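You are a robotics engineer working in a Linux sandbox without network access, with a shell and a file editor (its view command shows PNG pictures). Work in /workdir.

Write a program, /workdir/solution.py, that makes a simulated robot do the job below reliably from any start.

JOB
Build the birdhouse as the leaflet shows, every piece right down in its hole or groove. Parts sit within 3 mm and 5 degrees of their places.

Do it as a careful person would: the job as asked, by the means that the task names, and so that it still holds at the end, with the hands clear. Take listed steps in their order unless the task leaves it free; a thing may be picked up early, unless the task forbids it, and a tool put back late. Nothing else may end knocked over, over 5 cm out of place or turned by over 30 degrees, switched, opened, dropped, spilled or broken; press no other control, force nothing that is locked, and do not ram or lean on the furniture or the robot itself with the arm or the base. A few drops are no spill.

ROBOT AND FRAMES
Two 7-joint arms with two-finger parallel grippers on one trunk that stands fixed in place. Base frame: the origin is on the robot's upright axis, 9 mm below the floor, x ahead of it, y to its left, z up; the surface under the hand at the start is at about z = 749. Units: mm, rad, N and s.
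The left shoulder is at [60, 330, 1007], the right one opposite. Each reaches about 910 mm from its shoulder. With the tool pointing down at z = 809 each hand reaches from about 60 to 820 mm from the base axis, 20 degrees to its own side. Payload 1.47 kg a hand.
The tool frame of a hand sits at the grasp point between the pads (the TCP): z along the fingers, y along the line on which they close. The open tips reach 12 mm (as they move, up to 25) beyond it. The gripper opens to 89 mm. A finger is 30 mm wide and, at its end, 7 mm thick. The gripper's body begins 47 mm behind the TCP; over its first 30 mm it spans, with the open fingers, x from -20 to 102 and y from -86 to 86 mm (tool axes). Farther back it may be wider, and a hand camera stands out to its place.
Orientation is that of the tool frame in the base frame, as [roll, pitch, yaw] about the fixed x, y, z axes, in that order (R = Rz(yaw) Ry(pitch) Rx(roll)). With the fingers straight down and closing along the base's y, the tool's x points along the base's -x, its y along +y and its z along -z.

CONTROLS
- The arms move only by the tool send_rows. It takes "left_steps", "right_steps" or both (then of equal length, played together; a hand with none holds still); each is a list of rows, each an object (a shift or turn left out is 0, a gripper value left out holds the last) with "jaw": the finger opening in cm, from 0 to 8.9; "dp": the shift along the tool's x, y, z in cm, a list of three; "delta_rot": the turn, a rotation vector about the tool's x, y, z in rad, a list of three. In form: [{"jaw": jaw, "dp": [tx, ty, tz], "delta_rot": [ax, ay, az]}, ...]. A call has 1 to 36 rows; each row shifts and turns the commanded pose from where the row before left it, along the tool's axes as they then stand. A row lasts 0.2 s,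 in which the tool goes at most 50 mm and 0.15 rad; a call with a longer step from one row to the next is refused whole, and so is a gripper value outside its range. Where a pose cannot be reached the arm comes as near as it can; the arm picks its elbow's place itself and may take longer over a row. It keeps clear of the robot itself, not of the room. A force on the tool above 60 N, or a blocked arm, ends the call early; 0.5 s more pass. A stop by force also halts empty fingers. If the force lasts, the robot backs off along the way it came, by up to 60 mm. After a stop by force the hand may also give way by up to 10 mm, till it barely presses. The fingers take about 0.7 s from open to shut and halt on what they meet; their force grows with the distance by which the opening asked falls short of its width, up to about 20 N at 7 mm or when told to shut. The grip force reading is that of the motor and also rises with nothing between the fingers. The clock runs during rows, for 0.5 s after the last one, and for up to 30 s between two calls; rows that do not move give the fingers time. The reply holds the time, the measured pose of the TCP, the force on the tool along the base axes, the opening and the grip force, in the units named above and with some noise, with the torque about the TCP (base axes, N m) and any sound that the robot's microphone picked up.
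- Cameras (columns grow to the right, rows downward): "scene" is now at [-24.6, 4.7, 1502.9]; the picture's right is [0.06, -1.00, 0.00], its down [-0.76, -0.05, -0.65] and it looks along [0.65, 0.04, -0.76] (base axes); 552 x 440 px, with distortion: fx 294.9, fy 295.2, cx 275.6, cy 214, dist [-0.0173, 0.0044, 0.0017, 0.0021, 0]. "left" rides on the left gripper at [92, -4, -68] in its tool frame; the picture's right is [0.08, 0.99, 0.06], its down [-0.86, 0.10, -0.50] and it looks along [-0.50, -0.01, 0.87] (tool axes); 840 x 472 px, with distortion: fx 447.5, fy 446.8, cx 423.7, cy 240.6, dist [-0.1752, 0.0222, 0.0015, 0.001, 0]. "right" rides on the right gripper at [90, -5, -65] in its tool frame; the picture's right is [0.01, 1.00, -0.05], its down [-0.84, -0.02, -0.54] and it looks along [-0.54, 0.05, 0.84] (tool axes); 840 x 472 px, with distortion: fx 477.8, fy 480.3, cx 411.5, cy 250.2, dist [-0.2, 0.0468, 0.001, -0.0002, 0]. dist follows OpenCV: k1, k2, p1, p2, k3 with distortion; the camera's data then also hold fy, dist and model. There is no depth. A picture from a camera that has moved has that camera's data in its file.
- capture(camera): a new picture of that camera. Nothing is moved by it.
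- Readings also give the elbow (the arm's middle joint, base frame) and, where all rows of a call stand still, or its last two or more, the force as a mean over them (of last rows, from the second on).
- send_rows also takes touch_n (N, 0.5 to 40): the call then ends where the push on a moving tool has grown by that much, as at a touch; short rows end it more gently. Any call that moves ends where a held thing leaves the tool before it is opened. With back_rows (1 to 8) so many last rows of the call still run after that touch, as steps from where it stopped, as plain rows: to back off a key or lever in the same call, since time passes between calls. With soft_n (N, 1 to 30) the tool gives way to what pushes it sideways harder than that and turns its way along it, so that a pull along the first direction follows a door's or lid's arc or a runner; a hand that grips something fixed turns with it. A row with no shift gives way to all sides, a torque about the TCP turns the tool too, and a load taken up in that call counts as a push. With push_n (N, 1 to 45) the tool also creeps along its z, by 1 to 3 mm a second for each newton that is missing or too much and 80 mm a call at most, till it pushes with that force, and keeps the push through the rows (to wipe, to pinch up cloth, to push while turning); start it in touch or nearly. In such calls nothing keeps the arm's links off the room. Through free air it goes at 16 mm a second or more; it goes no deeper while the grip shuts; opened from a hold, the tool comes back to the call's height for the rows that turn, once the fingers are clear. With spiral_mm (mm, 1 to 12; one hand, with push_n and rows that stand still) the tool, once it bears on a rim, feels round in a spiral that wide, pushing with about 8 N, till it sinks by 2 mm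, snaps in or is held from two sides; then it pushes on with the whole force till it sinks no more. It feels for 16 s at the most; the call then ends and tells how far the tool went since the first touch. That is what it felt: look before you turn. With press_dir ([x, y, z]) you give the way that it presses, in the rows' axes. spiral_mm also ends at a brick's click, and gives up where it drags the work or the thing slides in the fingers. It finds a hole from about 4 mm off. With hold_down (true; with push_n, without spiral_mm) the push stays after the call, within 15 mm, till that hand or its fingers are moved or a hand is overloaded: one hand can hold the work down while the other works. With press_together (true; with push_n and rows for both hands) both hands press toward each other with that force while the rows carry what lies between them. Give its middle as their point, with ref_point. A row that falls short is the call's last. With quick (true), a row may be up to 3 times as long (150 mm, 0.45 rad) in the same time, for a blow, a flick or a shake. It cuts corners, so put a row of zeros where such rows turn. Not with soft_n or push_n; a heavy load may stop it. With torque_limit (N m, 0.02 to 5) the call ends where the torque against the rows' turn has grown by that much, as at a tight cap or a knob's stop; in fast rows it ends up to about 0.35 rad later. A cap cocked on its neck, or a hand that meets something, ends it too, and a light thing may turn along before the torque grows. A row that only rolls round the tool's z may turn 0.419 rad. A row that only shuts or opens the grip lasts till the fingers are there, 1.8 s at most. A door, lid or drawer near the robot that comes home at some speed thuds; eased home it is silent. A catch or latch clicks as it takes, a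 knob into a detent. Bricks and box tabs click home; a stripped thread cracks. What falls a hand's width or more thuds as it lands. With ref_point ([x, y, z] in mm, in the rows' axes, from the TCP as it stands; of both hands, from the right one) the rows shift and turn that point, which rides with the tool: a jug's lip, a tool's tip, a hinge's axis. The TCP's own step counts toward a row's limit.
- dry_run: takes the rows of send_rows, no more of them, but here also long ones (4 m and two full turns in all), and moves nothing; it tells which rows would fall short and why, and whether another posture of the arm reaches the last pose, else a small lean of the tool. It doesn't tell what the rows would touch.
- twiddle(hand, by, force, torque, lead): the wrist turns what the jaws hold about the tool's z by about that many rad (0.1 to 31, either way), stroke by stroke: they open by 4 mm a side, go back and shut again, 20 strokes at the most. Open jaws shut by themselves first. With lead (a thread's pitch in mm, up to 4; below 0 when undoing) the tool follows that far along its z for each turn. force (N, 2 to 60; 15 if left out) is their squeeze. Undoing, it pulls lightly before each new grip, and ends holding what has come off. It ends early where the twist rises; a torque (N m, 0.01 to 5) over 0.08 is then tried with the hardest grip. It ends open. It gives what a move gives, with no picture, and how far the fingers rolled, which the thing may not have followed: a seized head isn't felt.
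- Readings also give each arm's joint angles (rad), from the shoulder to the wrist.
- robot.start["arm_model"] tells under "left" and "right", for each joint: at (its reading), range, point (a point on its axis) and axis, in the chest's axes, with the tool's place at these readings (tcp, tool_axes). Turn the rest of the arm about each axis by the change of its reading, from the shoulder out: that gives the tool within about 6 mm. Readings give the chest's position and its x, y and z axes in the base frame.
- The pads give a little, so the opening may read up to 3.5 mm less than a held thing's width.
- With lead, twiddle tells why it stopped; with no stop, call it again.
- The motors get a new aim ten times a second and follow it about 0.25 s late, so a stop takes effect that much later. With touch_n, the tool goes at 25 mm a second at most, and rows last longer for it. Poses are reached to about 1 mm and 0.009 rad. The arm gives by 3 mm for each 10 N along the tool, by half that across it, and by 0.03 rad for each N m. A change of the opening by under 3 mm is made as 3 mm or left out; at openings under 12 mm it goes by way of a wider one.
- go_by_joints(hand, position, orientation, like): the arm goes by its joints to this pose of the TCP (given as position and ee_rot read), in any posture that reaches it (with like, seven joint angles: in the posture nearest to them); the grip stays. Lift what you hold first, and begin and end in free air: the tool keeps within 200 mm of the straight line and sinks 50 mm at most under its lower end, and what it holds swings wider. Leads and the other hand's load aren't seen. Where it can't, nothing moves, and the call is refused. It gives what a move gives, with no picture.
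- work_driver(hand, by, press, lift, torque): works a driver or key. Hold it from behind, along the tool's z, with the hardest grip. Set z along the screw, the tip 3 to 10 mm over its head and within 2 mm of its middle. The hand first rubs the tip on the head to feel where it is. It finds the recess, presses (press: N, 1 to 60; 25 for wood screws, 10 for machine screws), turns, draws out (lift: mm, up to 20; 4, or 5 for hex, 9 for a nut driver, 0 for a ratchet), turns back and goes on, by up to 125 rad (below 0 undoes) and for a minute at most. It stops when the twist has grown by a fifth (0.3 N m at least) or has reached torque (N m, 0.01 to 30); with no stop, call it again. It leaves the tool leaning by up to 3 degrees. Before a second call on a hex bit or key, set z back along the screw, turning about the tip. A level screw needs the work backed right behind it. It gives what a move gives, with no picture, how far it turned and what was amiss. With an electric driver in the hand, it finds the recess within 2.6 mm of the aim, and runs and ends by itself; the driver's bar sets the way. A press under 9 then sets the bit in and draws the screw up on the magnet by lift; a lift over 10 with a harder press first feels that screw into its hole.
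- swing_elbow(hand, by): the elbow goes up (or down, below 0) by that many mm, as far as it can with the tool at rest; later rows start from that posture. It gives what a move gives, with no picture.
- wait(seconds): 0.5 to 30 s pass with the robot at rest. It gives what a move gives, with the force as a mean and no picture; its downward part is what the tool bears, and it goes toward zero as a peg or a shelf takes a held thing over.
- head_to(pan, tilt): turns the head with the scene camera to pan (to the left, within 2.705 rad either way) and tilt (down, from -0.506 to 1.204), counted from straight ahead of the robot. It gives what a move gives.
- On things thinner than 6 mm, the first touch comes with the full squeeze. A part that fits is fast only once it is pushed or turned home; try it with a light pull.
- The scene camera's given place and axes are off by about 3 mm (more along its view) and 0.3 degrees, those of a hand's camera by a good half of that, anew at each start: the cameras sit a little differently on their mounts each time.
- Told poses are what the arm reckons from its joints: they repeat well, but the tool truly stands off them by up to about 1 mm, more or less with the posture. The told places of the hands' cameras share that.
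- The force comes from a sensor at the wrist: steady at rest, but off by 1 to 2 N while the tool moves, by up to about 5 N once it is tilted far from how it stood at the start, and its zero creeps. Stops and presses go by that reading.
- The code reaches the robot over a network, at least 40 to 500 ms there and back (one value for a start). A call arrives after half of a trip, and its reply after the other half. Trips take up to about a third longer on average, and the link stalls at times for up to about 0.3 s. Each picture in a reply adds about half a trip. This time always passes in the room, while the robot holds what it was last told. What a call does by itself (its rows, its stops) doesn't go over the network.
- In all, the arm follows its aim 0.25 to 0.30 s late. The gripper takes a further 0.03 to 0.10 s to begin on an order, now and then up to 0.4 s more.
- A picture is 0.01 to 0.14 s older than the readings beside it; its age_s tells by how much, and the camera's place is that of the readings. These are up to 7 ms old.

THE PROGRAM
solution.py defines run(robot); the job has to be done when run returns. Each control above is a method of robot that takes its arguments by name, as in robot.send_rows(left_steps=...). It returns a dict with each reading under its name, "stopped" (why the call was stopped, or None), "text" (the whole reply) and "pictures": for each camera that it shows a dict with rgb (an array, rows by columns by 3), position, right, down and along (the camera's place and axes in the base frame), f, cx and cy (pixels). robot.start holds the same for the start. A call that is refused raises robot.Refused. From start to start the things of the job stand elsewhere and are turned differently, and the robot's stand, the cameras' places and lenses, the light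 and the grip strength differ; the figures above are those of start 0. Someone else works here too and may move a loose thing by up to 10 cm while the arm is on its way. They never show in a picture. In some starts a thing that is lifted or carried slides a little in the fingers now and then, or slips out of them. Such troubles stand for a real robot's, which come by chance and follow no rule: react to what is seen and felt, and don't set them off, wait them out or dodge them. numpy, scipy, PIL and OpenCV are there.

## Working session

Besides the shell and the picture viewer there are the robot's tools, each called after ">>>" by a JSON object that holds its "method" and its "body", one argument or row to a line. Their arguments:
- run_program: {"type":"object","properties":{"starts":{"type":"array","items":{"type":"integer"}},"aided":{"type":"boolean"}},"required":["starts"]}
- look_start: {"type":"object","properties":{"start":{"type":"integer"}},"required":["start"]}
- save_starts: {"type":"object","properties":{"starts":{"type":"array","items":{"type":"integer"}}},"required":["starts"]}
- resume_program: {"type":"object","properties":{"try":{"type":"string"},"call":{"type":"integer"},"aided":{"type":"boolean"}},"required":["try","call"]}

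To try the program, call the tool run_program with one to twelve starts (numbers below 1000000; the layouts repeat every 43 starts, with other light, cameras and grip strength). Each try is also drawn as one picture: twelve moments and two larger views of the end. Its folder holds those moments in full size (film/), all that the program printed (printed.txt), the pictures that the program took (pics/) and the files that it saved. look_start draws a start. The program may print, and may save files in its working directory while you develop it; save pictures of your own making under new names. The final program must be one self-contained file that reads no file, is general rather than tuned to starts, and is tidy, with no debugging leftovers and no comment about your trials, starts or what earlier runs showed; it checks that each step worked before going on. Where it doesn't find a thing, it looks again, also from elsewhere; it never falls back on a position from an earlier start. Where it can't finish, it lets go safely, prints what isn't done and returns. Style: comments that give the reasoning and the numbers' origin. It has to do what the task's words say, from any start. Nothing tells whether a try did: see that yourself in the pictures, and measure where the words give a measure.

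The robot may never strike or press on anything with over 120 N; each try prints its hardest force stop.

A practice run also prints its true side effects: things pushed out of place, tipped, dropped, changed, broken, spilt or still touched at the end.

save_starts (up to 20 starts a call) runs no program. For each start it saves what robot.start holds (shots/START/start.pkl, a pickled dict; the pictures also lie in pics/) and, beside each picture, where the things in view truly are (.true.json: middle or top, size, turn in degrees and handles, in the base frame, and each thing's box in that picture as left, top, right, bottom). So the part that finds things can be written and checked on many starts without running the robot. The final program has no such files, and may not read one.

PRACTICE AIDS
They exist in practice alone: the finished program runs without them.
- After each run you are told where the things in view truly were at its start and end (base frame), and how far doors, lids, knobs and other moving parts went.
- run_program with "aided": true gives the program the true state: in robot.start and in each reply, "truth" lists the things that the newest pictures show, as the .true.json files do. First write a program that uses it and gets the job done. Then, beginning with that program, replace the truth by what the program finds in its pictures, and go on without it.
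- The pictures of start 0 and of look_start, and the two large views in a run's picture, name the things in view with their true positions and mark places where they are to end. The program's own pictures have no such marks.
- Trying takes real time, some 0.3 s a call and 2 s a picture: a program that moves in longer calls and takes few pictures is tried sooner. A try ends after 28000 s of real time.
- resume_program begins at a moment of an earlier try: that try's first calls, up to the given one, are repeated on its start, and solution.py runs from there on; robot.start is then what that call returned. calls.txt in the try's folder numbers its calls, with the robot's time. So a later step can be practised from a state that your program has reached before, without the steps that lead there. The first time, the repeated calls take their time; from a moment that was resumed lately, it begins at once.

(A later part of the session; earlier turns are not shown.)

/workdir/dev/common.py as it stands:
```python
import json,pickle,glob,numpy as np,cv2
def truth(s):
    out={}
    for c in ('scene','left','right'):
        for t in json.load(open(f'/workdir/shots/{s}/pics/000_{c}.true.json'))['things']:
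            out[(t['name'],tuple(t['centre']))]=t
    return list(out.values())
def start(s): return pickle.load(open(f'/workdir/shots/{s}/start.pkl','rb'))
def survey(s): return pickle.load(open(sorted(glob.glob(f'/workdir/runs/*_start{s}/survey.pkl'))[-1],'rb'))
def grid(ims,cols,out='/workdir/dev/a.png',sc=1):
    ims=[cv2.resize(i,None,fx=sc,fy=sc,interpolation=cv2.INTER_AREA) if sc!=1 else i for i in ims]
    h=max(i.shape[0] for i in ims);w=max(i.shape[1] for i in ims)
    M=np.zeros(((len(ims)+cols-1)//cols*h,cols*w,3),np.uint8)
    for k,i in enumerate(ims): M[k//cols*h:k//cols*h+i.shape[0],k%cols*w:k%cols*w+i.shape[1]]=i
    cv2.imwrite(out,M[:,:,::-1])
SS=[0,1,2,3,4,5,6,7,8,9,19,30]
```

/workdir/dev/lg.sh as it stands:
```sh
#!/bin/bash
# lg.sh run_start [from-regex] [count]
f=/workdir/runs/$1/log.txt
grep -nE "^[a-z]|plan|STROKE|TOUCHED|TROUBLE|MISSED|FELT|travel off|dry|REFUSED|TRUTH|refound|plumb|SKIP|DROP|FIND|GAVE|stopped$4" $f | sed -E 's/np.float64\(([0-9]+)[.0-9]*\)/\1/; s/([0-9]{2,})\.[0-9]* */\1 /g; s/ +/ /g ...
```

```bash
cd /workdir/dev; head -70 /workdir/runs/043_start167/log.txt | cut -c1-200; echo; cat src/50_scene.py
```

```text
found roof 0.652
found floor 0.718
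found post rack 0.654
found wall rack 0.7
found ceiling 0.802
found leaflet 0.835
   FIND perch [622.05  41.93 782.42] #0
   track roof 0.582 [-0.35  0.03  1.25] #1
   track floor 0.76 [ 0.15 -0.08 -1.06] #2
   track post rack 0.652 [ 0.09 -0.07  0.72] #3
   track wall rack 0.62 [-0.27  0.1   0.28] #4
   track ceiling 0.777 [ 0.11 -0.03  0.93] #5
   track leaflet 0.756 [-1.93 -2.1   2.44] #6
   refound perch 0.66 [340.07 -81.5  773.48] 0.0 free 0.667 [340.06 -81.51 773.53] 0.003 #7
   FIND chimney [598.5  -42.26 973.53] #8
   track roof 0.582 [-0.   -0.01  0.12] #9
   track floor 0.76 [ 0.    0.   -0.01] #10
   track post rack 0.652 [-0.    0.    0.02] #11
   track wall rack 0.621 [-0.   -0.    0.01] #12
   track ceiling 0.78 [0.03 0.1  0.2 ] #13
   track leaflet 0.769 [-0.24 -0.02  0.55] #14
   track perch 0.671 [0.03 0.   0.04] #15
   refound chimney 0.567 [ 672.3  -269.    768.07] 0.0 free 0.576 [ 672.28 -269.17  768.11] 0.012 #16 #17
post (55, 81)
 plan 0.025 ('right', np.float64(23.835680400809245), 0) to floor [531.12 -80.02 754.53] play 14 t 125.1
   track post 0.627 [-0.28 -0.22  0.17] #18
   track post 0.621 [ 0.12  0.1  -0.05] #19
   grip 23.9 23.836 [-0.3, -0.9, 0.7] off [-0.25 -0.09  0.79]
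   base 0.798 [-0.19  0.08  0.23]
   in fingers 0.55 0.528 
   measure slid [0.62 0.01 0.88] [ 0.08  0.17 -0.05] err [ 1.03 -0.52 29.41] [ 0.25 -0.06 -0.25] #20
   base 0.807 [-0.19  0.1  -0.09]
   in fingers 0.595 0.569 
   measure slid [ 0.36 -0.02  0.5 ] [ 0.09  0.11 -0.04] err [ 0.48 -0.07 16.52] [-0.28 -0.08  0.19] #21
   error [-0.07 -0.22 16.52] [-0.25  0.44  0.14]
   down [0.25 0.41 0.82] [-2.1, -1.7, 5.6] False
   base 0.808 [-0.02 -0.25  0.01]
   in fingers 0.638 0.63 
   measure slid [-0.09 -0.06  0.12] [-0.09 -0.33 -0.02] err [0.57 0.29 0.44] [-0.34 -0.14  0.19] #22
   check 0.571 0.559 [0.1  0.21 0.15] [0.04 0.13 0.42] #23
post (-55, 81)
 plan 0.037 ('right', np.float64(23.835680400809245), 0) to floor [ 636.15 -109.57  754.61] play 14 t 204.5
   track post 0.599 [0.   0.17 0.18] #24
   track post 0.627 [0.16 0.1  0.28] #25
   grip 23.9 23.836 [-0.3, -0.6, 0.1] off [-0.21 -0.74  0.23]
   base 0.805 [-0.13 -0.04 -0.06]
   in fingers 0.666 0.641 
   measure slid [-0.37  0.29  0.37] [-0.    0.36 -0.04] err [-1.08 -0.33 29.66] [-0.22  0.   -0.23] #26
   base 0.797 [-0.17  0.06 -0.11]
   in fingers 0.677 0.657 
   measure slid [-0.91  0.01 -0.19] [-0.12  0.1   0.02] err [-0.42  0.04 16.02] [ 0.16 -0.16  0.26] #27
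   error [-0.25 -0.03 16.62] [0.24 0.35 0.26]
   down [ 0.03 -0.34  0.72] [-1.9, -1.0, 4.8] False
   base 0.794 [0.06 0.23 0.07]
   in fingers 0.704 0.669 
   measure slid [-1.17  0.47 -0.18] [-0.07 -0.14  0.02] err [0.17 0.   0.66] [0.04 0.06 0.19] #28
   check 0.725 0.711 [ 0.09  0.08 -0.18] [0.06 0.07 0.54] #29
post (55, -29)
 plan 0.602 ('right', np.float64(23.835680400809245), -0.3) to floor [560.43  25.62 754.58] play 14 t 247.8
   track post 0.618 [ 0.03 -0.44 -0.32] #30
   track post 0.621 [0.1  0.08 0.04] #31
   grip 23.9 23.836 [-0.4, -0.1, 0.7] off [-0.33  0.07 -0.47]
   base 0.748 [ 0.34 -0.43  0.55]
   in fingers 0.641 0.621 
   measure slid [1.09 0.04 0.93] [ 0.13  0.28 -0.08] err [ 1.29 -0.7  28.96] [-0.15 -0.06 -0.16] #32
   base 0.753 [ 0.04  0.13 -0.24]
   in fingers 0.615 0.597 
   measure slid [1.17 0.26 0.55] [0.17 0.25 0.09] err [ 0.14  0.2  16.21] [-0.16 -0.48 -0.05] #33
   error [ 0.37  0.21 17.02] [ 0.41  0.07 -0.11]
   down [0.45 0.55 0.82] [-1.0, -0.9, 3.7] False

# ----------------------------------------------------------------------------------------------
# What stands where
# ----------------------------------------------------------------------------------------------

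TABLE_GUESS = 745  # the height of the top as told, good to about 15 mm; it is then measured
PLAIN = 0.55  # a right pose has from this share of its edges borne out up to 0.9
SURE = 0.42  # halfway from there to 0.3, the most that a wrong pose gets by chance
LIKELY = 0.33  # enough for a thing that is looked for only where it is expected
CLEARLY = 0.04  # more support than fits of one and the same pose differ by
LARGE = ("roof", "floor", "post rack", "wall rack", "ceiling", "leaflet")


class Trouble(Exception):
    """A step didn't work, and may be tried again."""


class Lost(Trouble):
    """A thing has to be looked for again."""

    def __init__(self, thing, why):
        super().__init__(f"the {thing.kind} {why}")
        self.thing = thing


class Stuck(Exception):
    """The job can't be finished."""


def carried(things, T):
    """Copies of things that stand together, with the first at T."""
    return [t.at(T @ inv(things[0].T) @ t.T) for t in things]


def adopt(things, copies):
    for thing, copy in zip(things, copies):
        thing.T, thing.scale = copy.T, copy.scale


class Scene:
    def __init__(self):
        self.z, self.scale = TABLE_GUESS, 1.0
        self.table = None
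        self.tints = {}  # of the table top, for each camera
        self.things = []
        self.base = {}  # for a piece, the rack or floor that it stands in

    def all(self, kind):
        return [t for t in self.things if t.kind == kind]

    def one(self, kind):
        return self.all(kind)[0]

    def group(self, thing):
        """The things that move as one with this thing, the lowest first."""
        base = self.base.get(thing, thing)
        return [base] + [t for t in self.things if self.base.get(t) is base]

    def besides(self, things):
        return [t for t in self.things if t not in things]

    def with_things(self, things):
        other = Scene()
        vars(other).update(vars(self), things=things)
        return other

    def free_seats(self, piece):
        """The places for the piece in its rack that no other piece takes up: (rack, pose)."""
        if piece.kind not in RACKS:
            return []
        name, depth, places = RACKS[piece.kind]
        rack = self.one(name)
        seats = [rack.seat(*at, RACK_TOP - depth) for at in places]
        return [(rack, T) for T in seats
                if all(piece.at(T).gap(t, 2) > 1 for t in self.besides([piece, rack]))]

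    def grid(self, z, step):
        return plane_grid(self.table.corners.min(0), self.table.corners.max(0), z, step)

    def inland(self, points):
        """How far the points are inside the table's outline, seen from above."""
        return (self.table.shape.high - np.abs(self.table.local(points)))[..., :2].min(-1)

    def overhang(self, thing):
        """How far a thing juts out over the table's far or side edges, where walls may stand."""
        normals, offsets = self.table.shape.normals[:4], self.table.shape.offsets[:4]
        away = normals @ self.table.local(np.zeros(3)) < offsets
        return (self.table.local(thing.corners) @ normals.T - offsets)[:, away].max()

    def clearance(self, bodies, things, enough):
        least = min(enough, *(body.corners[:, 2].min() - self.z for body in bodies))
        for body, thing in itertools.product(bodies, things):
            least = body.gap(thing, least)
        return least

    def rests(self, thing):
        return [pose(self.scale * T[:3, 3] + self.z * Z, T[:3, :3]) for T in thing.shape.rests()]

    def evidence(self, views, known):
        return [Evidence(view, self.tints[view.camera], known) for view in views]

    def find_table(self, views):
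        middle = plane_grid((350, -400), (750, 400), self.z, 8)
        for camera in {v.camera for v in views}:
            self.tints[camera] = table_tint([v for v in views if v.camera == camera], middle)
        grid = plane_grid((100, -1000), (1300, 1000), self.z, 8)
        green = mean_evidence(self.evidence(views, []), grid, TABLE) < -0.2
        green = cv2.morphologyEx(green.astype(np.uint8), cv2.MORPH_OPEN, np.ones((3, 3)))
        count, labels, stats, _ = cv2.connectedComponentsWithStats(green)
        if count < 2:
            raise Trouble("the table isn't in sight")
        top = grid[labels == 1 + stats[1:, cv2.CC_STAT_AREA].argmax()]
        centre, size, degrees = cv2.minAreaRect(top[:, :2].astype(np.float32))
        self.table = Thing("table", level(*centre, 0, np.radians(degrees)), 1.0,
                           Shape([box(*size, self.z - 1, self.z)]))

    def search(self, things, views, near=None, free=False, seats=(), surveying=False):
        """Look for things that stand together: (support of their edges, copies as found).

        They are sought on the table (within near, a place and a distance) and at the seats; if
        free, in any attitude up to the house's height."""
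        first, known = things[0], self.besides(things)
        evidence = self.evidence(views, known)
        for e in evidence * (not surveying):
            e.keep_to(self.table)
        big = first.shape.radius > 90
        rests = self.rests(first)[:1 if big and not free else None]
        points, normals, paints, _ = first.shape.surface_samples(400)
        paint = first.shape.paint
        heights = set()
        for rest in rests:
            upper = (paints == paint) & (normals @ rest[2, :3] > -0.5)
            heights.add(10 * round(apply(rest, first.scale * points[upper])[:, 2].mean() / 10))
        spots = []
        for z in self.z + np.arange(10, 160, 25) if free else sorted(heights):
            grid = self.grid(z, 8 if big else 4)
            allowed = self.inland(grid) > 0.35 * first.radius
            if near is not None:
                allowed &= norm((grid - near[0])[..., :2]) < near[1]
            spots += likely_spots(evidence, grid, allowed, paint, 0.8 * first.radius, 5)
        template = Template(things, big and not free, self.z)
        best = (-np.inf, 0.0, things)

        def contest(poses, sunk=surveying):
            nonlocal best
            for T in poses:
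                copies = carried(things, T)
                share, copy = self.try_pose(copies, views, known, free, surveying), copies[0]
                colour = template.scores(copy.T[None, :3, :3], copy.middle[None], evidence)[0]
                if (colour > 0.1 and share + 0.5 * colour > best[0]
                        and (sunk or self.clearance([copy], known * (not big), 0) > -4)):
                    best = (share + 0.5 * colour, share, copies)

        # By colour, the sides of these look much alike.
        ways = {"floor": (0, 1, 2, 3), "roof": (0, 1), "post rack": (0, 2)}.get(first.kind, (0,))
        contest(seats, True)
        for i, T in enumerate(rough_poses(first, template, rests, spots, evidence, free, 3)[:12]):
            if i < 2 or best[1] < PLAIN:
                contest(T @ level(0, 0, 0, k * np.pi / 2) for k in ways)
        if first.kind == "post rack":  # three of its posts also fit if it is taken one pitch off
            contest([best[2][0].seat(pitch, 0, 0) for pitch in (66, -66)])
        if len(rests) > 1 and best[1]:  # colour tells well where it lies, but hardly which way
            contest(rough_poses(first, template, rests, [best[2][0].middle], evidence, free, 12))
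        if first.kind in WALLS and best[1]:  # it is all but square
            middle = pose(first.scale * first.shape.middle)
            contest([best[2][0].T @ middle @ pose(R=rot(k * np.pi / 2 * Y)) @ inv(middle)
                     for k in (1, 2, 3)])
        return best[1:]

    def try_pose(self, things, views, known, free, surveying):
        """Fit things from a rough pose, and tell how well the pictures bear them out."""
        first = things[0]
        fresh = not self.besides(self.all("leaflet"))  # the table's height isn't measured yet
        unknown = fresh or first.kind == "leaflet"  # nor is the thing's scale
        tilt = 0.2 if free else 0.1 if tilt_of(first.T) > 0.5 else 0.0
        rise = 8 if free or fresh else 1
        turn = min(0.3, 15 / first.radius)
        freedoms = [Freedom(things, pose(first.middle if tilt else first.T[:3, 3]),
                            (8, 8, rise, tilt, tilt, turn, 0.06 * unknown))]
        as_told = [v.T for v in views]
        if surveying and first.radius > 60:
            freedoms += mount_errors(views)
        for reach in (24, 10) if unknown else (12,):
            fit(things, views, known, freedoms, reach, 8)
        share, amount = edge_support(things, views, known)
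        for view, T in zip(views, as_told):
            view.T = T
        return share * amount / (amount + 5)

    def kit(self, kind):
        """A new thing, with the pieces that come in it."""
        base = Thing(kind, pose(), self.scale)
        stock = {"post rack": ["post", "fence"], "wall rack": ["plain wall"]}.get(kind, [])
        return [base] + [Thing(name, base.seat(*at, RACK_TOP - RACKS[name][1]), self.scale)
                         for name in stock for at in RACKS[name][2]]

    def find_missing(self, views, enough):
        """Look for the large things not yet found, the plainest first; returns those still missing.

        Each one found explains a part of the views, so that the others may then stand out."""
        def missing():
            return [kind for kind in LARGE if not self.all(kind)]

        before = missing()
        for kind in before:
            share, things = self.search(self.kit(kind), views, surveying=True)
            debug("found", kind, share)
            if share > enough:
                self.things += things
                self.base.update({t: things[0] for t in things[1:]})
                if kind == "wall rack":
                    self.tell_walls(things[1:], views)
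                if kind in ("roof", "floor", "post rack"):
                    self.calibrate(views)
        return before if missing() == before else self.find_missing(views, enough)

    def tell_walls(self, walls, views):
        """Give the four walls the kinds whose paints fit them best, taken together."""
        total = Counter()
        for wall, kind in itertools.product(walls, set(WALLS)):
            points, normals, paints, _ = SHAPES[kind].surface_samples(400)
            points, normals = wall.world(points), normals @ wall.T[:3, :3].T
            for view in views:
                pixels = view.project(points)[0]
                facing = (normals * unit(view.eye - points)).sum(1)
                seen = (view.shows(pixels) & (facing > 0.2)
                        & ~hidden(view.eye, points, self.things + view.hands, wall))
                misfits = paint_misfits(tints(view.sample(pixels)), self.tints[view.camera])
                total[wall, kind] += (seen * facing) @ misfits[np.arange(len(paints)), paints]
        kinds = min(itertools.permutations(WALLS),
                    key=lambda kinds: sum(total[pair] for pair in zip(walls, kinds)))
        for wall, kind in zip(walls, kinds):
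            wall.kind, wall.shape = kind, SHAPES[kind]

    def calibrate(self, views):
        """Fit the things, the table's height, the kit's scale and the cameras' mounts at once."""
        things = self.besides(self.all("leaflet"))
        feet = [pose(self.group(t)[0].T[:3, 3]) for t in things]
        freedoms = [on_table(self.group(t), 3, 0.03) for t in things if t not in self.base]
        freedoms.append(Freedom(things, feet, (0, 0, 5, 0, 0, 0, 0.02)))
        fit(things, views, self.things, freedoms + mount_errors(views) + arm_errors(views), 8, 2)
        self.z, self.scale = things[0].T[2, 3], things[0].scale

    def track(self, thing, views):
        """Follow a small move of a thing, with all that stands with it; False if it is gone."""
        group = self.group(thing)
        if edge_support([thing], views, self.things)[1] < 20:  # too little of it is in sight
            debug("   track", thing.kind, "unseen")
            return True
        askew, others = tilt_of(group[0].T) > 0.05, self.besides(group)
        spread = (3, 3, 0.3, 0.01 * askew, 0.01 * askew, 4 / group[0].radius)
        share, copies = -1, group
        for shift in 7 * np.array([0 * X, X, -X, Y, -Y]):
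            if share < PLAIN:
                moved = carried(group, shifted(group[0].T, shift))
                fit(moved, views, others, [Freedom(moved, pose(moved[0].middle), spread)], 12, 6)
                support = min(edge_support(some, views, others + moved)[0]
                              for some in (moved, [moved[group.index(thing)]]))
                if support > share + 2 * CLEARLY:
                    share, copies = support, moved
        debug("   track", thing.kind, share, copies[0].middle - group[0].middle)
        if share > LIKELY:
            adopt(group, copies)
        snap("track", self, views)
        return share > LIKELY

    def locate(self, thing, views, near, goal, enough):
        """Look for a thing that may have been moved or have fallen, even into its goal, and for
        whatever else in the views has moved. Returns whether it is found, and where it seems to be."""
        snap("refind", self, views)
        for base in self.besides(list(self.base) + [thing] * (thing.kind in HOLDS)):
            if not self.track(base, views):
                share, copies = self.search(self.group(base), views,
                                            near if base is thing else (base.middle, 160))
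                debug("   refound", base.kind, share, copies[0].middle)
                if share > SURE:
                    adopt(self.group(base), copies)
                elif thing in self.group(base):
                    return False, copies[0].middle
        if thing.kind not in HOLDS or thing in self.base and self.track(thing, views):
            return True, thing.middle
        self.base.pop(thing, None)
        racked = self.free_seats(thing)
        seats = [T for _, T in racked] + [goal, thing.T]
        share, (copy,) = self.search([thing], views, near, False, seats)
        near = (copy.middle, 0) if share > PLAIN else near
        other, (askew,) = self.search([thing], views, near, True, seats + [copy.T])
        debug("   refound", thing.kind, share, copy.middle, tilt_of(copy.T), "free", other, askew.middle, tilt_of(askew.T))
        if other > share + 0.08:  # with more freedom, a fit is always a little better
            share, copy = other, askew
        if thing.kind in ("plain wall", "ceiling") and copy.T[2, 2] < 0:
            board = copy.shape.prisms[0]  # its outline fits as well either way up
            copy.T = copy.seat(*2 * board.corners.mean(0)) @ pose(R=rot(np.pi * Y))
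        if share > enough:
            thing.T = copy.T
            self.base.update({thing: rack for rack, T in racked if apart(thing, T) < 8})
        snap("refind", self, views)
        return share > enough, copy.middle
```

```bash
cd /workdir/dev; sed -n 70,135p /workdir/runs/043_start167/log.txt | cut -c1-160; grep -n "TROUBLE" /workdir/runs/043_start167/log.txt | head -14; cat tools.py
```

```text
   down [0.45 0.55 0.82] [-1.0, -0.9, 3.7] False
   base 0.791 [-0.01 -0.01 -0.17]
   in fingers 0.661 0.632 
   measure slid [0.52 0.37 0.2 ] [-0.09 -0.3   0.14] err [0.7  0.27 0.63] [ 0.1  -0.41 -0.07] #34
   check 0.59 0.573 [0.66 0.26 0.24] [-0.02 -0.14  0.12] #35
post (-55, -29)
 plan 6.823 ('right', np.float64(23.835680400809245), -0.5) to post rack [ 598.58 -303.55  757.17] play 14 t 290.3
   no vantage
   track post 0.571 [-0.05 -0.28 -0.2 ] #36
   track post 0.605 [ 0.26 -0.23 -0.05] #37
   grip 23.9 23.836 [-0.7, -0.2, 0.5] off [-0.55  0.46  0.36]
   base 0.696 [-0.54  1.26  0.42]
   in fingers 0.778 0.753 
   measure slid [-0.43  0.57 -0.79] [-0.94  0.29  0.13] err [-0.41 -2.67 29.94] [-0.78  0.23 -0.35] #38
   base 0.684 [ 0.23 -0.06  0.01]
   in fingers 0.805 0.751 
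   measure slid [-0.35  0.45 -0.62] [-0.94  0.24  0.08] err [-0.15 -0.33 17.99] [-0.51 -0.25  0.15] #39
   error [-0.05  0.22 17.47] [-0.05  0.18  0.13]
   down [ 0.35  0.22 11.47] [-0.7, -0.2, -0.1] True
   base 0.681 [0.84 0.3  0.06]
   in fingers 0.8 0.757 
   measure slid [-0.48  0.16 -0.03] [-0.24  0.4   0.16] err [-0.88  0.78 11.96] [0.66 0.34 0.22] #40
   FELT [ 2.32 -2.26 -0.45] stopped in row 3 (right hand): it sank and bears again, or is held from two sides; the commanded pose is now the measured one
   down [ 2.23 -2.13 -0.45] [-1.8, -0.3, 4.5] False
   base 0.46 [ 4.28  2.4  -0.15]
   in fingers 0.362 0.672 SLID
   measure slid [-0.77 -0.6   4.36] [ 9.87 -3.43  0.02] err [ 3.86 10.59  5.59] [11.51 -3.44  0.3 ] #41
   MISSED
   base 0.432 [ 0.2   0.07 -0.  ]
   in fingers 0.732 0.655 
   measure slid [-0.54 -0.12  4.74] [10.77 -3.71  0.16] err [ 0.35  1.03 17.98] [ 1.14 -0.34 -0.03] #42
   error [-0.3  -0.22 17.73] [-0.2   0.15 -0.14]
   down [-0.1  -0.22 12.23] [-0.9, -0.2, 0.1] True
   base 0.449 [0.6  0.09 0.08]
   in fingers 0.792 0.729 
   measure slid [-0.64 -0.36  5.4 ] [11.67 -3.97  0.16] err [-0.45  0.8  12.76] [ 0.71 -0.09 -0.14] #43
   FELT [  7.66   3.85 -45.59] stopped in row 3 (right hand): it sank and bears again, or is held from two sides; the commanded pose is now the measured one
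   down [  7.66   3.85 -45.59] [-0.8, 0.0, 0.9] True
   base 0.328 [-0.52 -2.69 -2.92] #44
   TROUBLE the post rack isn't where it was
   FIND post rack [ 551.18 -315.48  758.33]
   unwound [ 0.49  0.64  0.54  1.12 -0.14  0.83  0.38] [0.68 0.59 0.22 1.13 0.13 0.83 0.25] #45
   track roof 0.597 [-0.47 -0.4  -0.01] #46
   track floor 0.68 [ 0.08 -0.01  0.18] #47
   track post rack 0.353 [12.49  2.6  -0.28] #48
   track post 0.127 [-2.05 -1.93 -0.  ] #49
   refound post 0.0 [ 356.29 -410.31 1077.7 ]
   track wall rack 0.495 [ 0.08 -0.02  0.  ] #50
   track ceiling 0.669 [-0.26  0.12 -0.11] #51
   track leaflet 0.75 [-0.49  0.26  0.59] #52
   track perch 0.705 [0.52 0.23 0.01] #53
   track chimney 0.581 [-0.08  0.39  0.22] #54
 plan 0.186 ('right', np.float64(23.835680400809245), -0.5) to post rack [ 597.22 -356.99  757.06] play None t 416.5
   base 0.238 [ 0.61  1.13 -0.13] #55
   TROUBLE the post rack isn't where it was
   FIND post rack [ 563.67 -312.88  758.05] #56
   track roof 0.588 [ 0.65 -0.06 -0.01] #57
   track floor 0.614 [ 0.05  0.04 -0.05] #58
   track post rack 0.341 [ 0.31 -0.48 -0.24] #59
   track post 0.116 [-0.03 -1.52  0.02] #60
   refound post 0.0 [ 356.08 -411.   1077.6 ]
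   track wall rack 0.514 [ 0.21  0.11 -0.  ] #61
   track ceiling 0.62 [-0.18 -0.35 -0.28] #62
   track leaflet 0.786 [0.27 0.4  0.18] #63
   track perch unseen
   track chimney 0.59 [ 0.52  0.23 -0.12] #64
109:   TROUBLE the post rack isn't where it was
124:   TROUBLE the post rack isn't where it was
138:   TROUBLE the post rack isn't where it was
152:   TROUBLE the post rack isn't where it was
166:   TROUBLE the post rack isn't where it was
180:   TROUBLE the post rack isn't where it was
194:   TROUBLE the post rack isn't where it was
209:   TROUBLE the post rack isn't where it was
223:   TROUBLE the post rack isn't where it was
237:   TROUBLE the post rack isn't where it was
253:   TROUBLE the post rack isn't where it was
279:   TROUBLE the post isn't where it was
364:   TROUBLE the window wall slipped out of the fingers
417:   TROUBLE the perch slipped out of the fingers
import os
os.environ['OMP_NUM_THREADS']='1';os.environ['OPENBLAS_NUM_THREADS']='1'
from common import *
from sol import *
import sol,time
np.set_printoptions(suppress=True,precision=2,linewidth=200)
KIND={'pink door wall':'door wall','red chimney':'chimney','yellow perch':'perch','birdhouse floor':'floor','post block':'post rack','picket fence':'fence','green plain wall':'plain wall','cream window wall':'window wall','blue roof':'roof','wall block':'wall rack','pine ceiling board':'ceiling','grooved corner post':'post'}
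def tool_of(r,h): return pose(r[h+'_position'],Rotation.from_euler('xyz',r[h+'_ee_rot']).as_matrix())
def load_views(s):
    V=[];D=survey(s)
    for d in D:
        r=d['read'];hands=[Thing('hand',tool_of(r,h),shape=hand_shape(round(r[h+'_opening']))) for h in('left','right')]
        v=View(d['pic'],d['cam'],np.eye(4),tool_of(r,d['cam']) if d['cam']!='scene' else None,hands);v.tag=d['tag'];V.append(v)
    return V
def true_things(s):
    T={(t['name'],tuple(t['centre'])):t for t in truth(s%43)}
    try: T.update({(t['name'],tuple(t['centre'])):t for d in survey(s) for t in d['truth']})
    except IndexError: pass
    out=[]
    T=[t for t in T.values() if t["name"] in KIND]
    num=sum(np.dot(t['size'][:2],(SHAPES[KIND[t['name']]].high-SHAPES[KIND[t['name']]].low)[:2]) for t in T if 'block' not in t['name']);den=sum(((SHAPES[KIND[t['name']]].high-SHAPES[KIND[t['name']]].low)[:2]**2).sum() for t in T if 'block' not in t['name'])
    sc=num/den
    for t in T:
        th=Thing(KIND[t['name']],level(*t['centre'][:2],t['foot_top_z'][0],np.radians(t['yaw'])),sc);th.lying=t['tilt']>20;th.centre=np.array(t['centre'])
        if not any(o.kind==th.kind and norm(o.middle-th.middle)<5 for o in out): out.append(th)
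    ks=[t.kind for t in out];z=min(t.T[2,3] for t in out)
    if 'post rack' not in ks:
        a=np.mean([t.middle for t in out if t.kind=='post'],0);b=np.mean([t.middle for t in out if t.kind=='fence'],0);c=b+(a-b)*40/85
        out.append(Thing('post rack',level(c[0],c[1],z,azimuth(a-b)-np.pi/2),sc))
    if 'wall rack' not in ks:
        W=[t for t in out if t.kind in WALLS];c=np.mean([t.middle for t in W],0)
        out.append(Thing('wall rack',level(c[0],c[1],z,azimuth(W[0].T[:3,0])),sc))
    return out
def overlay(v,things,others=(),zoom=1,crop=None,pad=25):
    im=np.clip(v.rgb,0,255).astype(np.uint8)
    E=measure_edges(things,[v],list(things)+list(others),3,3)
    x0=y0=0
    if crop is not None:
        P=np.vstack([v.project(t.corners)[0] for t in crop]);x0,y0=np.clip(P.min(0)-pad,0,v.size-20).astype(int);x1,y1=np.clip(P.max(0)+pad,20,v.size).astype(int);im=im[y0:y1,x0:x1]
        if zoom>10: zoom=min(zoom/im.shape[0],zoom/im.shape[1])
    im=cv2.resize(im,None,fx=zoom,fy=zoom,interpolation=cv2.INTER_CUBIC if zoom>1 else cv2.INTER_AREA)
    for e in E:
        for p,s in zip(e.pixels,e.support()):
            q=((p-(x0,y0)+.5)*zoom-.5).round().astype(int)
            if 0<=q[0]<im.shape[1]-1 and 0<=q[1]<im.shape[0]-1: im[q[1]:q[1]+2,q[0]:q[0]+2]=(0,255,255) if s>.4 else (255,0,255)
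    return im
def true_scene(s):
    S=Scene();TT=true_things(s);S.scale=TT[0].scale;S.z=min(t.T[2,3] for t in TT);S.table=Thing('table',level(700,0,0),1,Shape([box(800,1600,0,S.z)]))
    for kind in('floor','post rack','wall rack','roof','ceiling','perch','chimney'):
        c=[t for t in TT if t.kind==kind]
        if not c: continue
        g=carried(S.kit(kind),c[0].T)
        if getattr(c[0],"lying",0):
            r=S.rests(g[0])[1];g[0].T=level(*c[0].centre[:2],0,azimuth(c[0].T[:3,0]))@r
        S.things+=g
        for t in g[1:]:
            S.base[t]=g[0]
            if kind=='wall rack':
                q=min(TT,key=lambda q:norm(q.middle-t.middle));t.kind=q.kind if q.kind in WALLS and norm(q.middle-t.middle)<8 else None
        if kind=='wall rack':
            left=list(WALLS)
            for t in g[1:]:
                if t.kind: left.remove(t.kind)
            for t in g[1:]: t.kind=t.kind or left.pop();t.shape=SHAPES[t.kind]
    for k in('perch','chimney'):
        if S.one(k).T[2,3]>S.z+6 and tilt_of(S.one(k).T)<.2: S.base[S.one(k)]=S.one('post rack')
    for t in truth(s):
        if 'leaflet' in t['name']: S.things.append(Thing('leaflet',level(*t['centre'][:2],S.z,np.radians(t['yaw'])),t['size'][0]/420));break
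    return S
class Rec:
    def __init__(self,s,run=None):
        self.dir=sorted(glob.glob(f'/workdir/runs/{run or "*"}_start{s}/rec.pkl'))[-1][:-8];self.__dict__.update(pickle.load(open(self.dir+'/rec.pkl','rb')));self.log=open(self.dir+'/log.txt').read().split('\n')
    def pic(self,n): return {**self.pics[n],'rgb':cv2.imdecode(self.pics[n]['rgb'],1)}
    def state(self,i,first=False):
        d=self.snaps[i]
        def un(x): return Thing(*x[:3],None if x[3] is None else FOREARM if x[3][0]=='forearm' else (hand_shape if x[3][0]=='hand' else bulk_shape)(x[3][1]))
        S=Scene();S.z,S.scale,S.tints=d['z'],d['scale'],d['tints'];S.table=Thing('table',d['table'][0],1,Shape([box(*2*d['table'][1][:2],S.z-1,S.z)]))
        S.things=[un(x) for x in d['things']];S.base={S.things[a]:S.things[b] for a,b in d['base'].items()};V=[]
        for n,c,T,tool,h,T0 in d['views']:
            v=View(self.pic(n),c,np.eye(4),tool,[un(x) for x in h]);v.T=T0 if first else T;V.append(v)
        return S,V
    def show(self,idx,kind=None,size=520,cols=None,pad=60):
        ims=[]
        for i in idx:
            S,V=self.state(i);crop=None
            if kind: crop=[min(S.all(kind),key=lambda t:norm(t.middle-V[0].tool[:3,3]))]
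            ims+=[overlay(v,S.things,zoom=size if crop else size/v.size[0],crop=crop,pad=pad) for v in V]
        grid(ims,cols or min(len(ims),4 if kind else 3))
class Fake:
    "kinematic stand-in that shows the nearest survey picture; for catching coding errors only"
    class Refused(Exception): pass
    def __init__(self,s):
        self.start=start(s);self.T={h:tool_of(self.start,h) for h in SIDE};self.o={h:89 for h in SIDE};self.D=survey(s);self.t=0
    def read(self):
        r={'stopped':None,'text':'','time':self.t}
        for h in SIDE: r.update({h+'_position':self.T[h][:3,3],h+'_ee_rot':Rotation.from_matrix(self.T[h][:3,:3]).as_euler('xyz'),h+'_opening':self.o[h],h+'_contact_force':[0,0,0],h+'_joint angles':[0,0,.4,0,0,0,0]})
        return r
    def send_rows(self,**k):
        for h in SIDE:
            for r in k.get(h+'_steps',[]):
                assert norm(np.array(r.get('dp',[0])))<=5 and norm(np.array(r.get('delta_rot',[0])))<=.15
                self.T[h]=self.T[h]@pose(np.array(r.get('dp',[0,0,0]))*10,rot(r.get('delta_rot',[0,0,0])));self.t+=.2
                if 'jaw' in r: self.o[h]=r['jaw']*10 or self.o[h]-OPEN_TO_TAKE
        self.t+=.8;return self.read()
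    def dry_run(self,**k): return {'text':''}
    def head_to(self,**k): return self.read()
    def go_by_joints(self,hand,position,orientation,like): self.T[hand]=pose(position,Rotation.from_euler('xyz',orientation).as_matrix());return self.read()
    def capture(self,camera): return {'pictures':{camera:min((d['pic'] for d in self.D if d['cam']==camera),key=lambda p:camera!='scene' and norm(p['position']-apply(self.T[camera],(90,0,-68))))}}
def show(items,size=440,pad=50,cols=4):
    ims=[]
    for s,i,k in items:
        S,V=(s if isinstance(s,Rec) else Rec(s)).state(i);c=[min(S.all(k),key=lambda t:min(norm(t.middle-v.tool[:3,3]) for v in V if v.tool is not None))] if k else None
        ims+=[overlay(v,S.things,zoom=size if k else size/v.size[0],crop=c,pad=pad) for v in V]
    grid(ims,cols)
def survey_views(r,count=None):
    "the views of a recorded run's survey, as the rig made them"
    class R: start=r.start
    rig=Rig(R);V=[]
    for name,k,o,l in r.calls:
        if name=='capture':
            R.capture=lambda camera:{'pictures':{camera:r.pic(o['pictures'][camera])}}
            V.append(rig.look(k['camera']))
            if len(V)==count: break
        elif not isinstance(o,str) and 'left_position' in o: rig.reading=o
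    return V
def survey_state(s,n=9):
    r=Rec(s);V=survey_views(r,n);S=Scene();S.find_table(V);S.z,S.scale,th,Ts=pickle.load(open(f'/tmp/sv{s}.pkl','rb'));S.things=[Thing(*x) for x in th]
    for v,T in zip(V,Ts): v.T=T
    return S,V
```

```bash
cd /workdir/dev; ./lg.sh 042_start167 . 24; grep -h " plan " /workdir/runs/0{37,38,39,42,43}_start*/log.txt | awk '{c=$2; b=(c<1)?"<1":(c<3)?"<3":(c<5)?"<5":(c<7)?"<7":">7"; n[b]++} END{for(k in n) print k,n[k]}'; grep -c "no vantage" /workdir/runs/0{3,4}*_start*/log.txt | grep -v ":0"; cat src/60_plans.py
```

```text
1:found roof 0.649
2:found floor 0.719
3:found post rack 0.658
4:found wall rack 0.705
5:found ceiling 0.81
6:found leaflet 0.835
7: FIND perch [622 41 782 ] #0
14: refound perch 0.638 [340 -81 773 ] 0.0 free 0.641 [340 -81 773 ] 0.005 #7
15: FIND chimney [598 -42 973 ] #8
23: refound chimney 0.558 [ 672 -269 768 ] 0.0 free 0.555 [ 672 -269 768 ] 0.014 #16 #17
24:post (55, 81)
25: plan 0.025 ('right', 23, 0) to floor [531 -80 754 ] play 14 t 126 
41:post (-55, 81)
42: plan 0.037 ('right', 23, 0) to floor [ 635 -109 754 ] play 14 t 206 
58:post (55, -29)
59: plan 0.063 ('right', 23, 0) to floor [560 25 754 ] play 14 t 248 
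75:post (-55, -29)
76: plan 0.309 ('right', 23, 0.15) to floor [665 -4.57 755 ] play 14 t 290 
92:plain wall (0, 81)
93: plan 0.539 ('left', 5, 0.15) to floor [583 -94 767 ] play 14 t 332 
109:window wall (55, 26)
110: plan 0.14 ('left', 5, 0) to floor [546 -27 767 ] play 14 t 386 
126:window wall (-55, 26)
127: plan 1.992 ('left', 5, 0.3) to floor [651 -57 767 ] play 14 t 428 
>7 21
<1 259
<3 61
<5 26
<7 20
/workdir/runs/037_start132/log.txt:2
/workdir/runs/037_start133/log.txt:3
/workdir/runs/038_start141/log.txt:1
/workdir/runs/038_start145/log.txt:3
/workdir/runs/038_start157/log.txt:1
/workdir/runs/039_start152/log.txt:1
/workdir/runs/039_start153/log.txt:1
/workdir/runs/039_start155/log.txt:1
/workdir/runs/043_start167/log.txt:1
# ----------------------------------------------------------------------------------------------
# Planning: what the arms reach, how to hold each piece, and the way there
# ----------------------------------------------------------------------------------------------

SIDE = {"left": 1, "right": -1}
OTHER = {"left": "right", "right": "left"}
# From the arm's model: the lengths from shoulder to elbow and on to the wrist's centre, which
# lies 247 mm behind the TCP and 76 mm off the tool's axis.
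UPPER_ARM, LOWER_ARM, WRIST_BACK, WRIST_OFF = 297.7, 351.1, 247, 76
ELBOW_OFF = 0.177  # the angle by which the elbow lies off the upper arm's axis
MOST_TWIST = 2.5  # beyond this roll of the hand, the arm takes up contorted postures
CRUISE = 165  # over the table: above anything that can be moved about (posts in their rack: 145)


def shoulder(hand):
    return np.array([60, 330 * SIDE[hand], 1007])


def wrist(hand, T):
    flange = T[:3, 3] - WRIST_BACK * T[:3, 2]
    to = shoulder(hand) - flange
    return flange + WRIST_OFF * unit(to - (to @ T[:3, 2]) * T[:3, 2])


def spare_reach(hand, T):
    return UPPER_ARM + LOWER_ARM - norm(wrist(hand, T) - shoulder(hand))


def within_reach(hand, T):
    """The pose, drawn level toward the shoulder as far as it must be."""
    for _ in range(4):
        inward = unit((shoulder(hand) - T[:3, 3]) * (1, 1, 0))
        T = shifted(T, max(0, 3 - spare_reach(hand, T)) * inward)
    return T


def attitude(tilt, heading):
    """A tool that points down, its camera on the side of the heading, and is then tilted."""
    return rot(tilt) @ rot(heading * Z) @ np.diag([1.0, -1, -1])


def split_attitude(hand, T):
    """Tilt, heading and twist. The twist is 0 with the camera turned away from the shoulder, and
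    the heading is counted so that the camera never swings through the shoulder's side."""
    tilt = turn_between(-Z, T[:3, 2])
    outward = azimuth(T[:3, 3] - WRIST_BACK * T[:3, 2] - shoulder(hand))
    twist = wrap(azimuth(rot(-tilt) @ T[:3, 0]) - outward)
    return tilt, outward + twist, twist


def strain(hand, T):
    """How awkward a pose is for the arm: near 0 if easy, infinite if out of its reach."""
    spare, twist = spare_reach(hand, T), abs(split_attitude(hand, T)[2])
    if not 2 < spare < 500 or twist > MOST_TWIST:
        return np.inf
    crossing = max(0, -SIDE[hand] * apply(T, -WRIST_BACK * Z)[1])  # into the other arm's room
    return (2 * np.exp(-spare / 15) + np.exp((spare - 480) / 30) + 0.6 * (twist / MOST_TWIST) ** 4
            + (crossing / 220) ** 2)


def arm_bodies(hand, T, opening):
    """The hand and the forearm, with the elbow taken to stand upward."""
    centre = wrist(hand, T)
    back = shoulder(hand) - centre
    across = unit(np.cross(Z, back))
    along = rot(-corner_angle(LOWER_ARM, norm(back), UPPER_ARM) * across) @ unit(back)
    return [Thing("hand", T, shape=bulk_shape(round(opening))),
            Thing("arm", pose(centre, np.c_[np.cross(across, along), across, along]), 1, FOREARM)]


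def cheapest(options, surcharge):
    """Yield options, given as (cost, option), by cost plus surcharge, which is slow to find."""
    heap = [(cost, i, False, option) for i, (cost, option) in enumerate(options) if cost < np.inf]
    heapq.heapify(heap)
    while heap:
        cost, i, final, option = heapq.heappop(heap)
        if cost == np.inf:
            return
        if final:
            yield cost, option
        else:
            heapq.heappush(heap, (cost + surcharge(option), i, True, option))


# How each piece can be held: the bearing of the line on which the fingers close, the width there,
# a cost, the points to hold it at and how far the fingertips may reach past them, the best first.
WALL_HOLDS = [(90, 6, 0, [(x, 0, 80) for x in (0, 14, -14, 24, -24)], (20, 8))]
HOLDS = {
    "post": [(0, 24, 0, [(0, 0, z) for z in (88, 76, 100, 60)], (20, 9, 2))],
    "plain wall": WALL_HOLDS, "window wall": WALL_HOLDS, "door wall": WALL_HOLDS,
    "perch": [(0, 28, 0, [(0, 0, 50)], (17, 10, 3)), (0, 10, 3, [(0, 0, 20)], (8, 2))],
    "fence": [(90, 8, 0, [(x, 0, 38) for x in (0, 16, -16, 24, -24)], (14, 8, 3)),
              (0, 60, 0.6, [(0, y, 38) for y in (0, 6, -6, 10, -10)], (16, 8, 1, -6))],
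    "ceiling": [(0, 30, 0, [(0, 0, 23)], (10, 5))],
    "roof": [(0, 22, 0, [(0, y, 78) for y in (0, 20, -20)], (10, 5))],
    "chimney": [(0, 26, 0, [(0, 0, 43)], (17, 9, 2)), (0, 22, 3, [(0, 0, 22)], (8, 1))],
}
# Leans of the tool against the piece, about the closing line; those over 1 are for fallen pieces.
LEANS = [0] + [side * lean for lean in (0.15, 0.3, 0.5, 0.65, 0.8, 1.05, 1.3, 1.57, 1.9, 2.3)
               for side in (1, -1)]
HOVER = 16  # a piece is brought so far above where it goes in, which clears the posts' 8 mm pegs
OPEN_TO_TAKE, OPEN_TO_LEAVE = 14, 7  # the jaws' opening beyond the piece's width
SLOT_PLAY = 0.07  # rad: a wall has 1 mm of play in its 14 mm deep slot

Plan = namedtuple("Plan", "cost grip source target")
NO_PLAN = Plan(np.inf, None, None, None)


class Grip:
    """T is the tool's pose in the piece's frame. Grips of one style differ only by a shift."""

    def __init__(self, hand, T, width, style):
        self.hand, self.T, self.width, self.style = hand, T, width, style

    def at(self, T):
        return Grip(self.hand, T, self.width, self.style)

    def bodies(self, T, play):
        """The arm, with the piece at T and the jaws play wider than it."""
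        return arm_bodies(self.hand, T @ self.T, self.width + play)


@lru_cache(None)
def grips(kind, scale):
    """Each way to hold a piece by which the pads alone touch it: (cost, grip)."""
    piece, found = Thing(kind, pose(), scale), []
    for bearing, width, extra, points, pasts in HOLDS[kind]:
        width = width * scale
        for point, past, lean in itertools.product(np.array(points), pasts, LEANS):
            R = attitude(0 * Z, np.radians(bearing + 90)) @ rot(lean * Y)
            T = pose(scale * point + (past - finger_reach(width)) * R[:, 2], R)
            # A fingertip is as wide as the door's hole, and would wedge in the middle of it.
            if kind == "door wall" and norm(point + past / scale * R[:, 2] - DOOR_HOLE * Z) < 13:
                continue
            pad = apply(T, [(x, width / 2 - 1, finger_reach(width) - back)
                            for x in (-8, 0, 8) for back in (3, 9, 15)])
            if (piece.distance(pad).min() < 0
                    and Thing("hand", T, shape=bulk_shape(round(width + 4))).gap(piece, 2) > 1.2):
                cost = extra + norm(point - points[0]) / 25 + (pasts[0] - past) / 10
                found += [(cost + 1.5 * min(abs(lean), 1.05),
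                           Grip(hand, T, width, (hand, width, lean))) for hand in SIDE]
    return found


def crowding(scene, bodies, things, least, enough):
    """A cost for coming near things or the room's walls; infinite nearer than least."""
    room = scene.clearance(bodies, things, enough)
    if room < least:
        return np.inf
    return 3 * (least / room - least / enough) + max(0, scene.overhang(bodies[0])) / 10


class Stand:
    """A pose in which a piece is taken or left. It moves with its base; sink is how far the piece
    is down in its hole there, and play how much wider than it the jaws are opened."""

    def __init__(self, piece, base, T, sink, play, cost):
        self.piece, self.base, self.seat = piece, base, inv(base.T) @ T
        self.sink, self.play, self.cost = sink, play, cost
        self.top = piece.at(T).corners[:, 2].max()

    @property
    def T(self):
        return self.base.T @ self.seat


class Station:
    """A choice of stands."""

    def __init__(self, scene, stands):
        self.scene, self.stands, self.known = scene, stands, {}

    def best(self, grip):
        """The stand that suits the grip best: (cost, stand)."""
        def awkwardness(stand):
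            tool = stand.T @ grip.T
            if tool[2, 2] > -0.4:
                return np.inf
            # The way must be upright till the piece is out of its hole, or the fingers over it.
            tips = apply(tool, finger_reach(grip.width) * Z)[2]
            lift = max(stand.sink + HOVER, stand.top + 3 - tips)
            return stand.cost + strain(grip.hand, shifted(tool, lift * Z))

        def closeness(stand):
            bodies = grip.bodies(stand.T, stand.play)
            bodies.append(bodies[0].at(shifted(bodies[0].T, 15 * Z)))
            return crowding(self.scene, bodies, self.scene.besides([stand.piece]), 1.8, 25)

        if grip not in self.known:
            options = [(awkwardness(stand), stand) for stand in self.stands]
            self.known[grip] = next(cheapest(options, closeness), (np.inf, None))
        return self.known[grip]


def taking(scene, pieces, parked=None):
    """The station for taking one of the pieces from where it is, or from a stand."""
    stands = []
    for piece in pieces:
        base = piece.at(parked.T) if parked else piece
        sink = parked.sink if parked else HOLE_DEPTH * (piece in scene.base)
        ways = [(0, OPEN_TO_TAKE, 0), (0, OPEN_TO_LEAVE, 1.5)]
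        if piece.kind in WALLS:  # tipped in its slot by the closing jaws, it is 25 mm nearer
            ways += [(k * SLOT_PLAY, OPEN_TO_TAKE + 200 * abs(k) * SLOT_PLAY, 2 * k * k)
                     for k in (1, -1, 1.5, -1.5)]
        spin = azimuth(base.T[2, :2]) if piece.kind == "perch" else 0  # gives a level diameter
        stands += [Stand(piece, base, T @ pose(R=rot(tip * X)), sink, play, cost)
                   for T in likenesses(piece, base.T @ level(0, 0, 0, spin))
                   for tip, play, cost in ways]
    return Station(scene, stands)


def leaving(scene, piece, base, T, sink, cost=0.0):
    """The station for leaving the piece on a base, at the pose T or one like it."""
    return Station(scene, [Stand(piece, base, like, sink, OPEN_TO_LEAVE, cost)
                           for like in likenesses(piece, T)])


def parkings(scene, piece):
    """The stations at which the piece can be set aside: in its rack, or on the table."""
    stations = [leaving(scene, piece, rack, T, HOLE_DEPTH) for rack, T in scene.free_seats(piece)]
    if piece.kind in WALLS:  # it might fall flat, and is too wide for the jaws then
        return stations
    grid = scene.grid(scene.z + 5, 20).reshape(-1, 3)
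    room = np.min([scene.inland(grid)] + [t.distance(grid) for t in scene.besides([piece])], 0)
    far = np.max([norm((grid - shoulder(hand))[:, :2]) for hand in SIDE], 0)
    costs = 30 / np.maximum(room - piece.radius, 1) + far / 500
    rests = scene.rests(piece)
    lying = min(rests, key=lambda T: piece.at(T).middle[2])
    rests = rests[:1] + [lying] * int(tilt_of(piece.T) > 0.3 and tilt_of(lying) > 1)
    for _ in range(4):
        spot, cost = grid[costs.argmin()], costs.min()
        costs[norm(grid - spot) < 100] = np.inf
        for rest in rests * int(cost < 6):
            centred = shifted(rest, -piece.at(rest).middle * (1, 1, 0))
            stations += [leaving(scene, piece, scene.table, level(*spot[:2], 0, yaw) @ centred, 0,
                                 cost) for yaw in yaws(piece, rest)]
    return stations


def direct(source, target, failures):
    """The best plan from one station to another; failures counts the failed tries by style."""
    def surcharge(grip):
        first, second = sorted((target, source), key=lambda station: grip not in station.known)
        cost = first.best(grip)[0]
        return cost + second.best(grip)[0] if cost < np.inf else cost

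    piece = source.stands[0].piece
    options = [(cost + 1.5 * failures[grip.style], grip)
               for cost, grip in grips(piece.kind, piece.scale)]
    for cost, grip in cheapest(options, surcharge):
        return Plan(cost, grip, source.best(grip)[1], target.best(grip)[1])
    return NO_PLAN


def detour(source, target, failures):
    """The best plan to set a piece aside, so that another grip or the other hand can go on."""
    piece = source.stands[0].piece
    for _, grip in grips(piece.kind, piece.scale):  # known beforehand, these rule most grips out
        source.best(grip), target.best(grip)
    stations = parkings(source.scene, piece)
    upright = [station for station in stations if tilt_of(station.stands[0].T) < 0.1]

    def onward(plan):
        parked = taking(target.scene, [plan.source.piece], plan.target)
        cost = direct(parked, target, failures).cost
        if cost == np.inf and min(tilt_of(plan.source.T), tilt_of(plan.target.T)) > 1:
            cost = 10 + min(direct(parked, station, failures).cost for station in upright[::3])
        return cost

    firsts = sorted((direct(source, station, failures) for station in stations),
                    key=lambda plan: plan.cost)
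    totals = (plan._replace(cost=plan.cost + onward(plan)) for plan in firsts if plan.grip)
    return min(itertools.islice((plan for plan in totals if plan.cost < np.inf), 14),
               key=lambda plan: plan.cost, default=NO_PLAN)


def route(scene, hand, start, end, bodies_at, things):
    """The way up, across and down that is as low and direct as leaves 30 mm of room.

    Returns how much room it lacks, the poses up and across, and those down."""
    (tilt0, heading0, _), (tilt1, heading1, _) = (split_attitude(hand, T) for T in (start, end))
    a, b = start[:3, 3], end[:3, 3]
    hang = max(T[2, 3] - body.corners[:, 2].min() for T in (start, end) for body in bodies_at(T))
    room_a, room_b = (scene.clearance(bodies_at(T), things, 30) for T in (start, end))
    count = int(max(norm((b - a)[:2]) / 40,
                    (abs(heading1 - heading0) + norm(tilt1 - tilt0)) / 0.135)) + 1
    best = (np.inf,)
    for rise, bow in sorted(itertools.product((0, 30, 70, 120, 180), (0, 80, 180)), key=sum):
        z = max(a[2], b[2], scene.z + CRUISE + hang) + rise
        way = [shifted(start, h * Z) for h in np.arange(40, z - a[2], 40)]
        for u in np.linspace(0, 1, count + 1):
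            p = np.r_[(a + u * (b - a))[:2], z] - bow * np.sin(np.pi * u) * X
            way.append(pose(p, attitude(tilt0 + u * (tilt1 - tilt0),
                                        heading0 + u * (heading1 - heading0))))
        aloft = len(way)
        way += [shifted(end, h * Z) for h in np.arange(0, z - b[2] - 0.1, 40)[::-1]]
        way = [within_reach(hand, T) for T in way]
        lack = 0
        for T in way:  # near its ends the way can't have more room than they have
            wanted = min(30, 0.6 * room_a + 0.1 * norm((T[:3, 3] - a)[:2]),
                         0.6 * room_b + 0.1 * norm((T[:3, 3] - b)[:2]))
            lack = max(lack, wanted - scene.clearance(bodies_at(T), things, wanted))
            if lack >= best[0]:
                break
        else:
            best = (lack, way[:aloft], way[aloft:])
        if lack < 0.5:
            break
    return best


def vantages(scene, hand, now, lens, point, things, liking):
    """Tool poses from which the hand's camera (lens, in the tool frame) sees a point, the best
    first. liking gives a cost for each pose of the camera; the pose now is also considered."""
    tools = [now] if unit(apply(inv(now @ lens), point))[2] > 0.96 else []
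    for bearing, steep, far, roll in itertools.product(
            np.arange(20) * np.pi / 10, (0.5, 0.7, 0.95, 1.25), (290, 350, 420, 500), range(4)):
        R = rot(bearing * Z) @ rot((np.pi / 2 + steep) * Y) @ rot(roll * np.pi / 2 * Z)
        tools.append(pose(point - far * R[:, 2], R) @ inv(lens))
    options = []
    for T in tools:
        if T[2, 2] < -0.5 and spare_reach(hand, T) > 25:
            far = norm((T @ lens)[:3, 3] - point)
            effort = norm(T[:3, 3] - now[:3, 3]) / 800 + 0.3 * (T is not now)
            options.append((strain(hand, T) + 2 * (1 + T[2, 2]) + far / 150 + effort, T))

    def surcharge(T):
        bodies = arm_bodies(hand, T, 89)
        if min(body.corners[:, 2].min() for body in bodies) < scene.z + CRUISE - 10:
            return np.inf
        arms = [t for t in things if t.kind in ("hand", "arm")]
        cost = crowding(scene, bodies, arms, 45, 90)
        if cost < np.inf:
            cost += crowding(scene, bodies, [t for t in things if t not in arms], 25, 40)
        return cost + liking(T @ lens) if cost < np.inf else cost

    return cheapest(options, surcharge)
```

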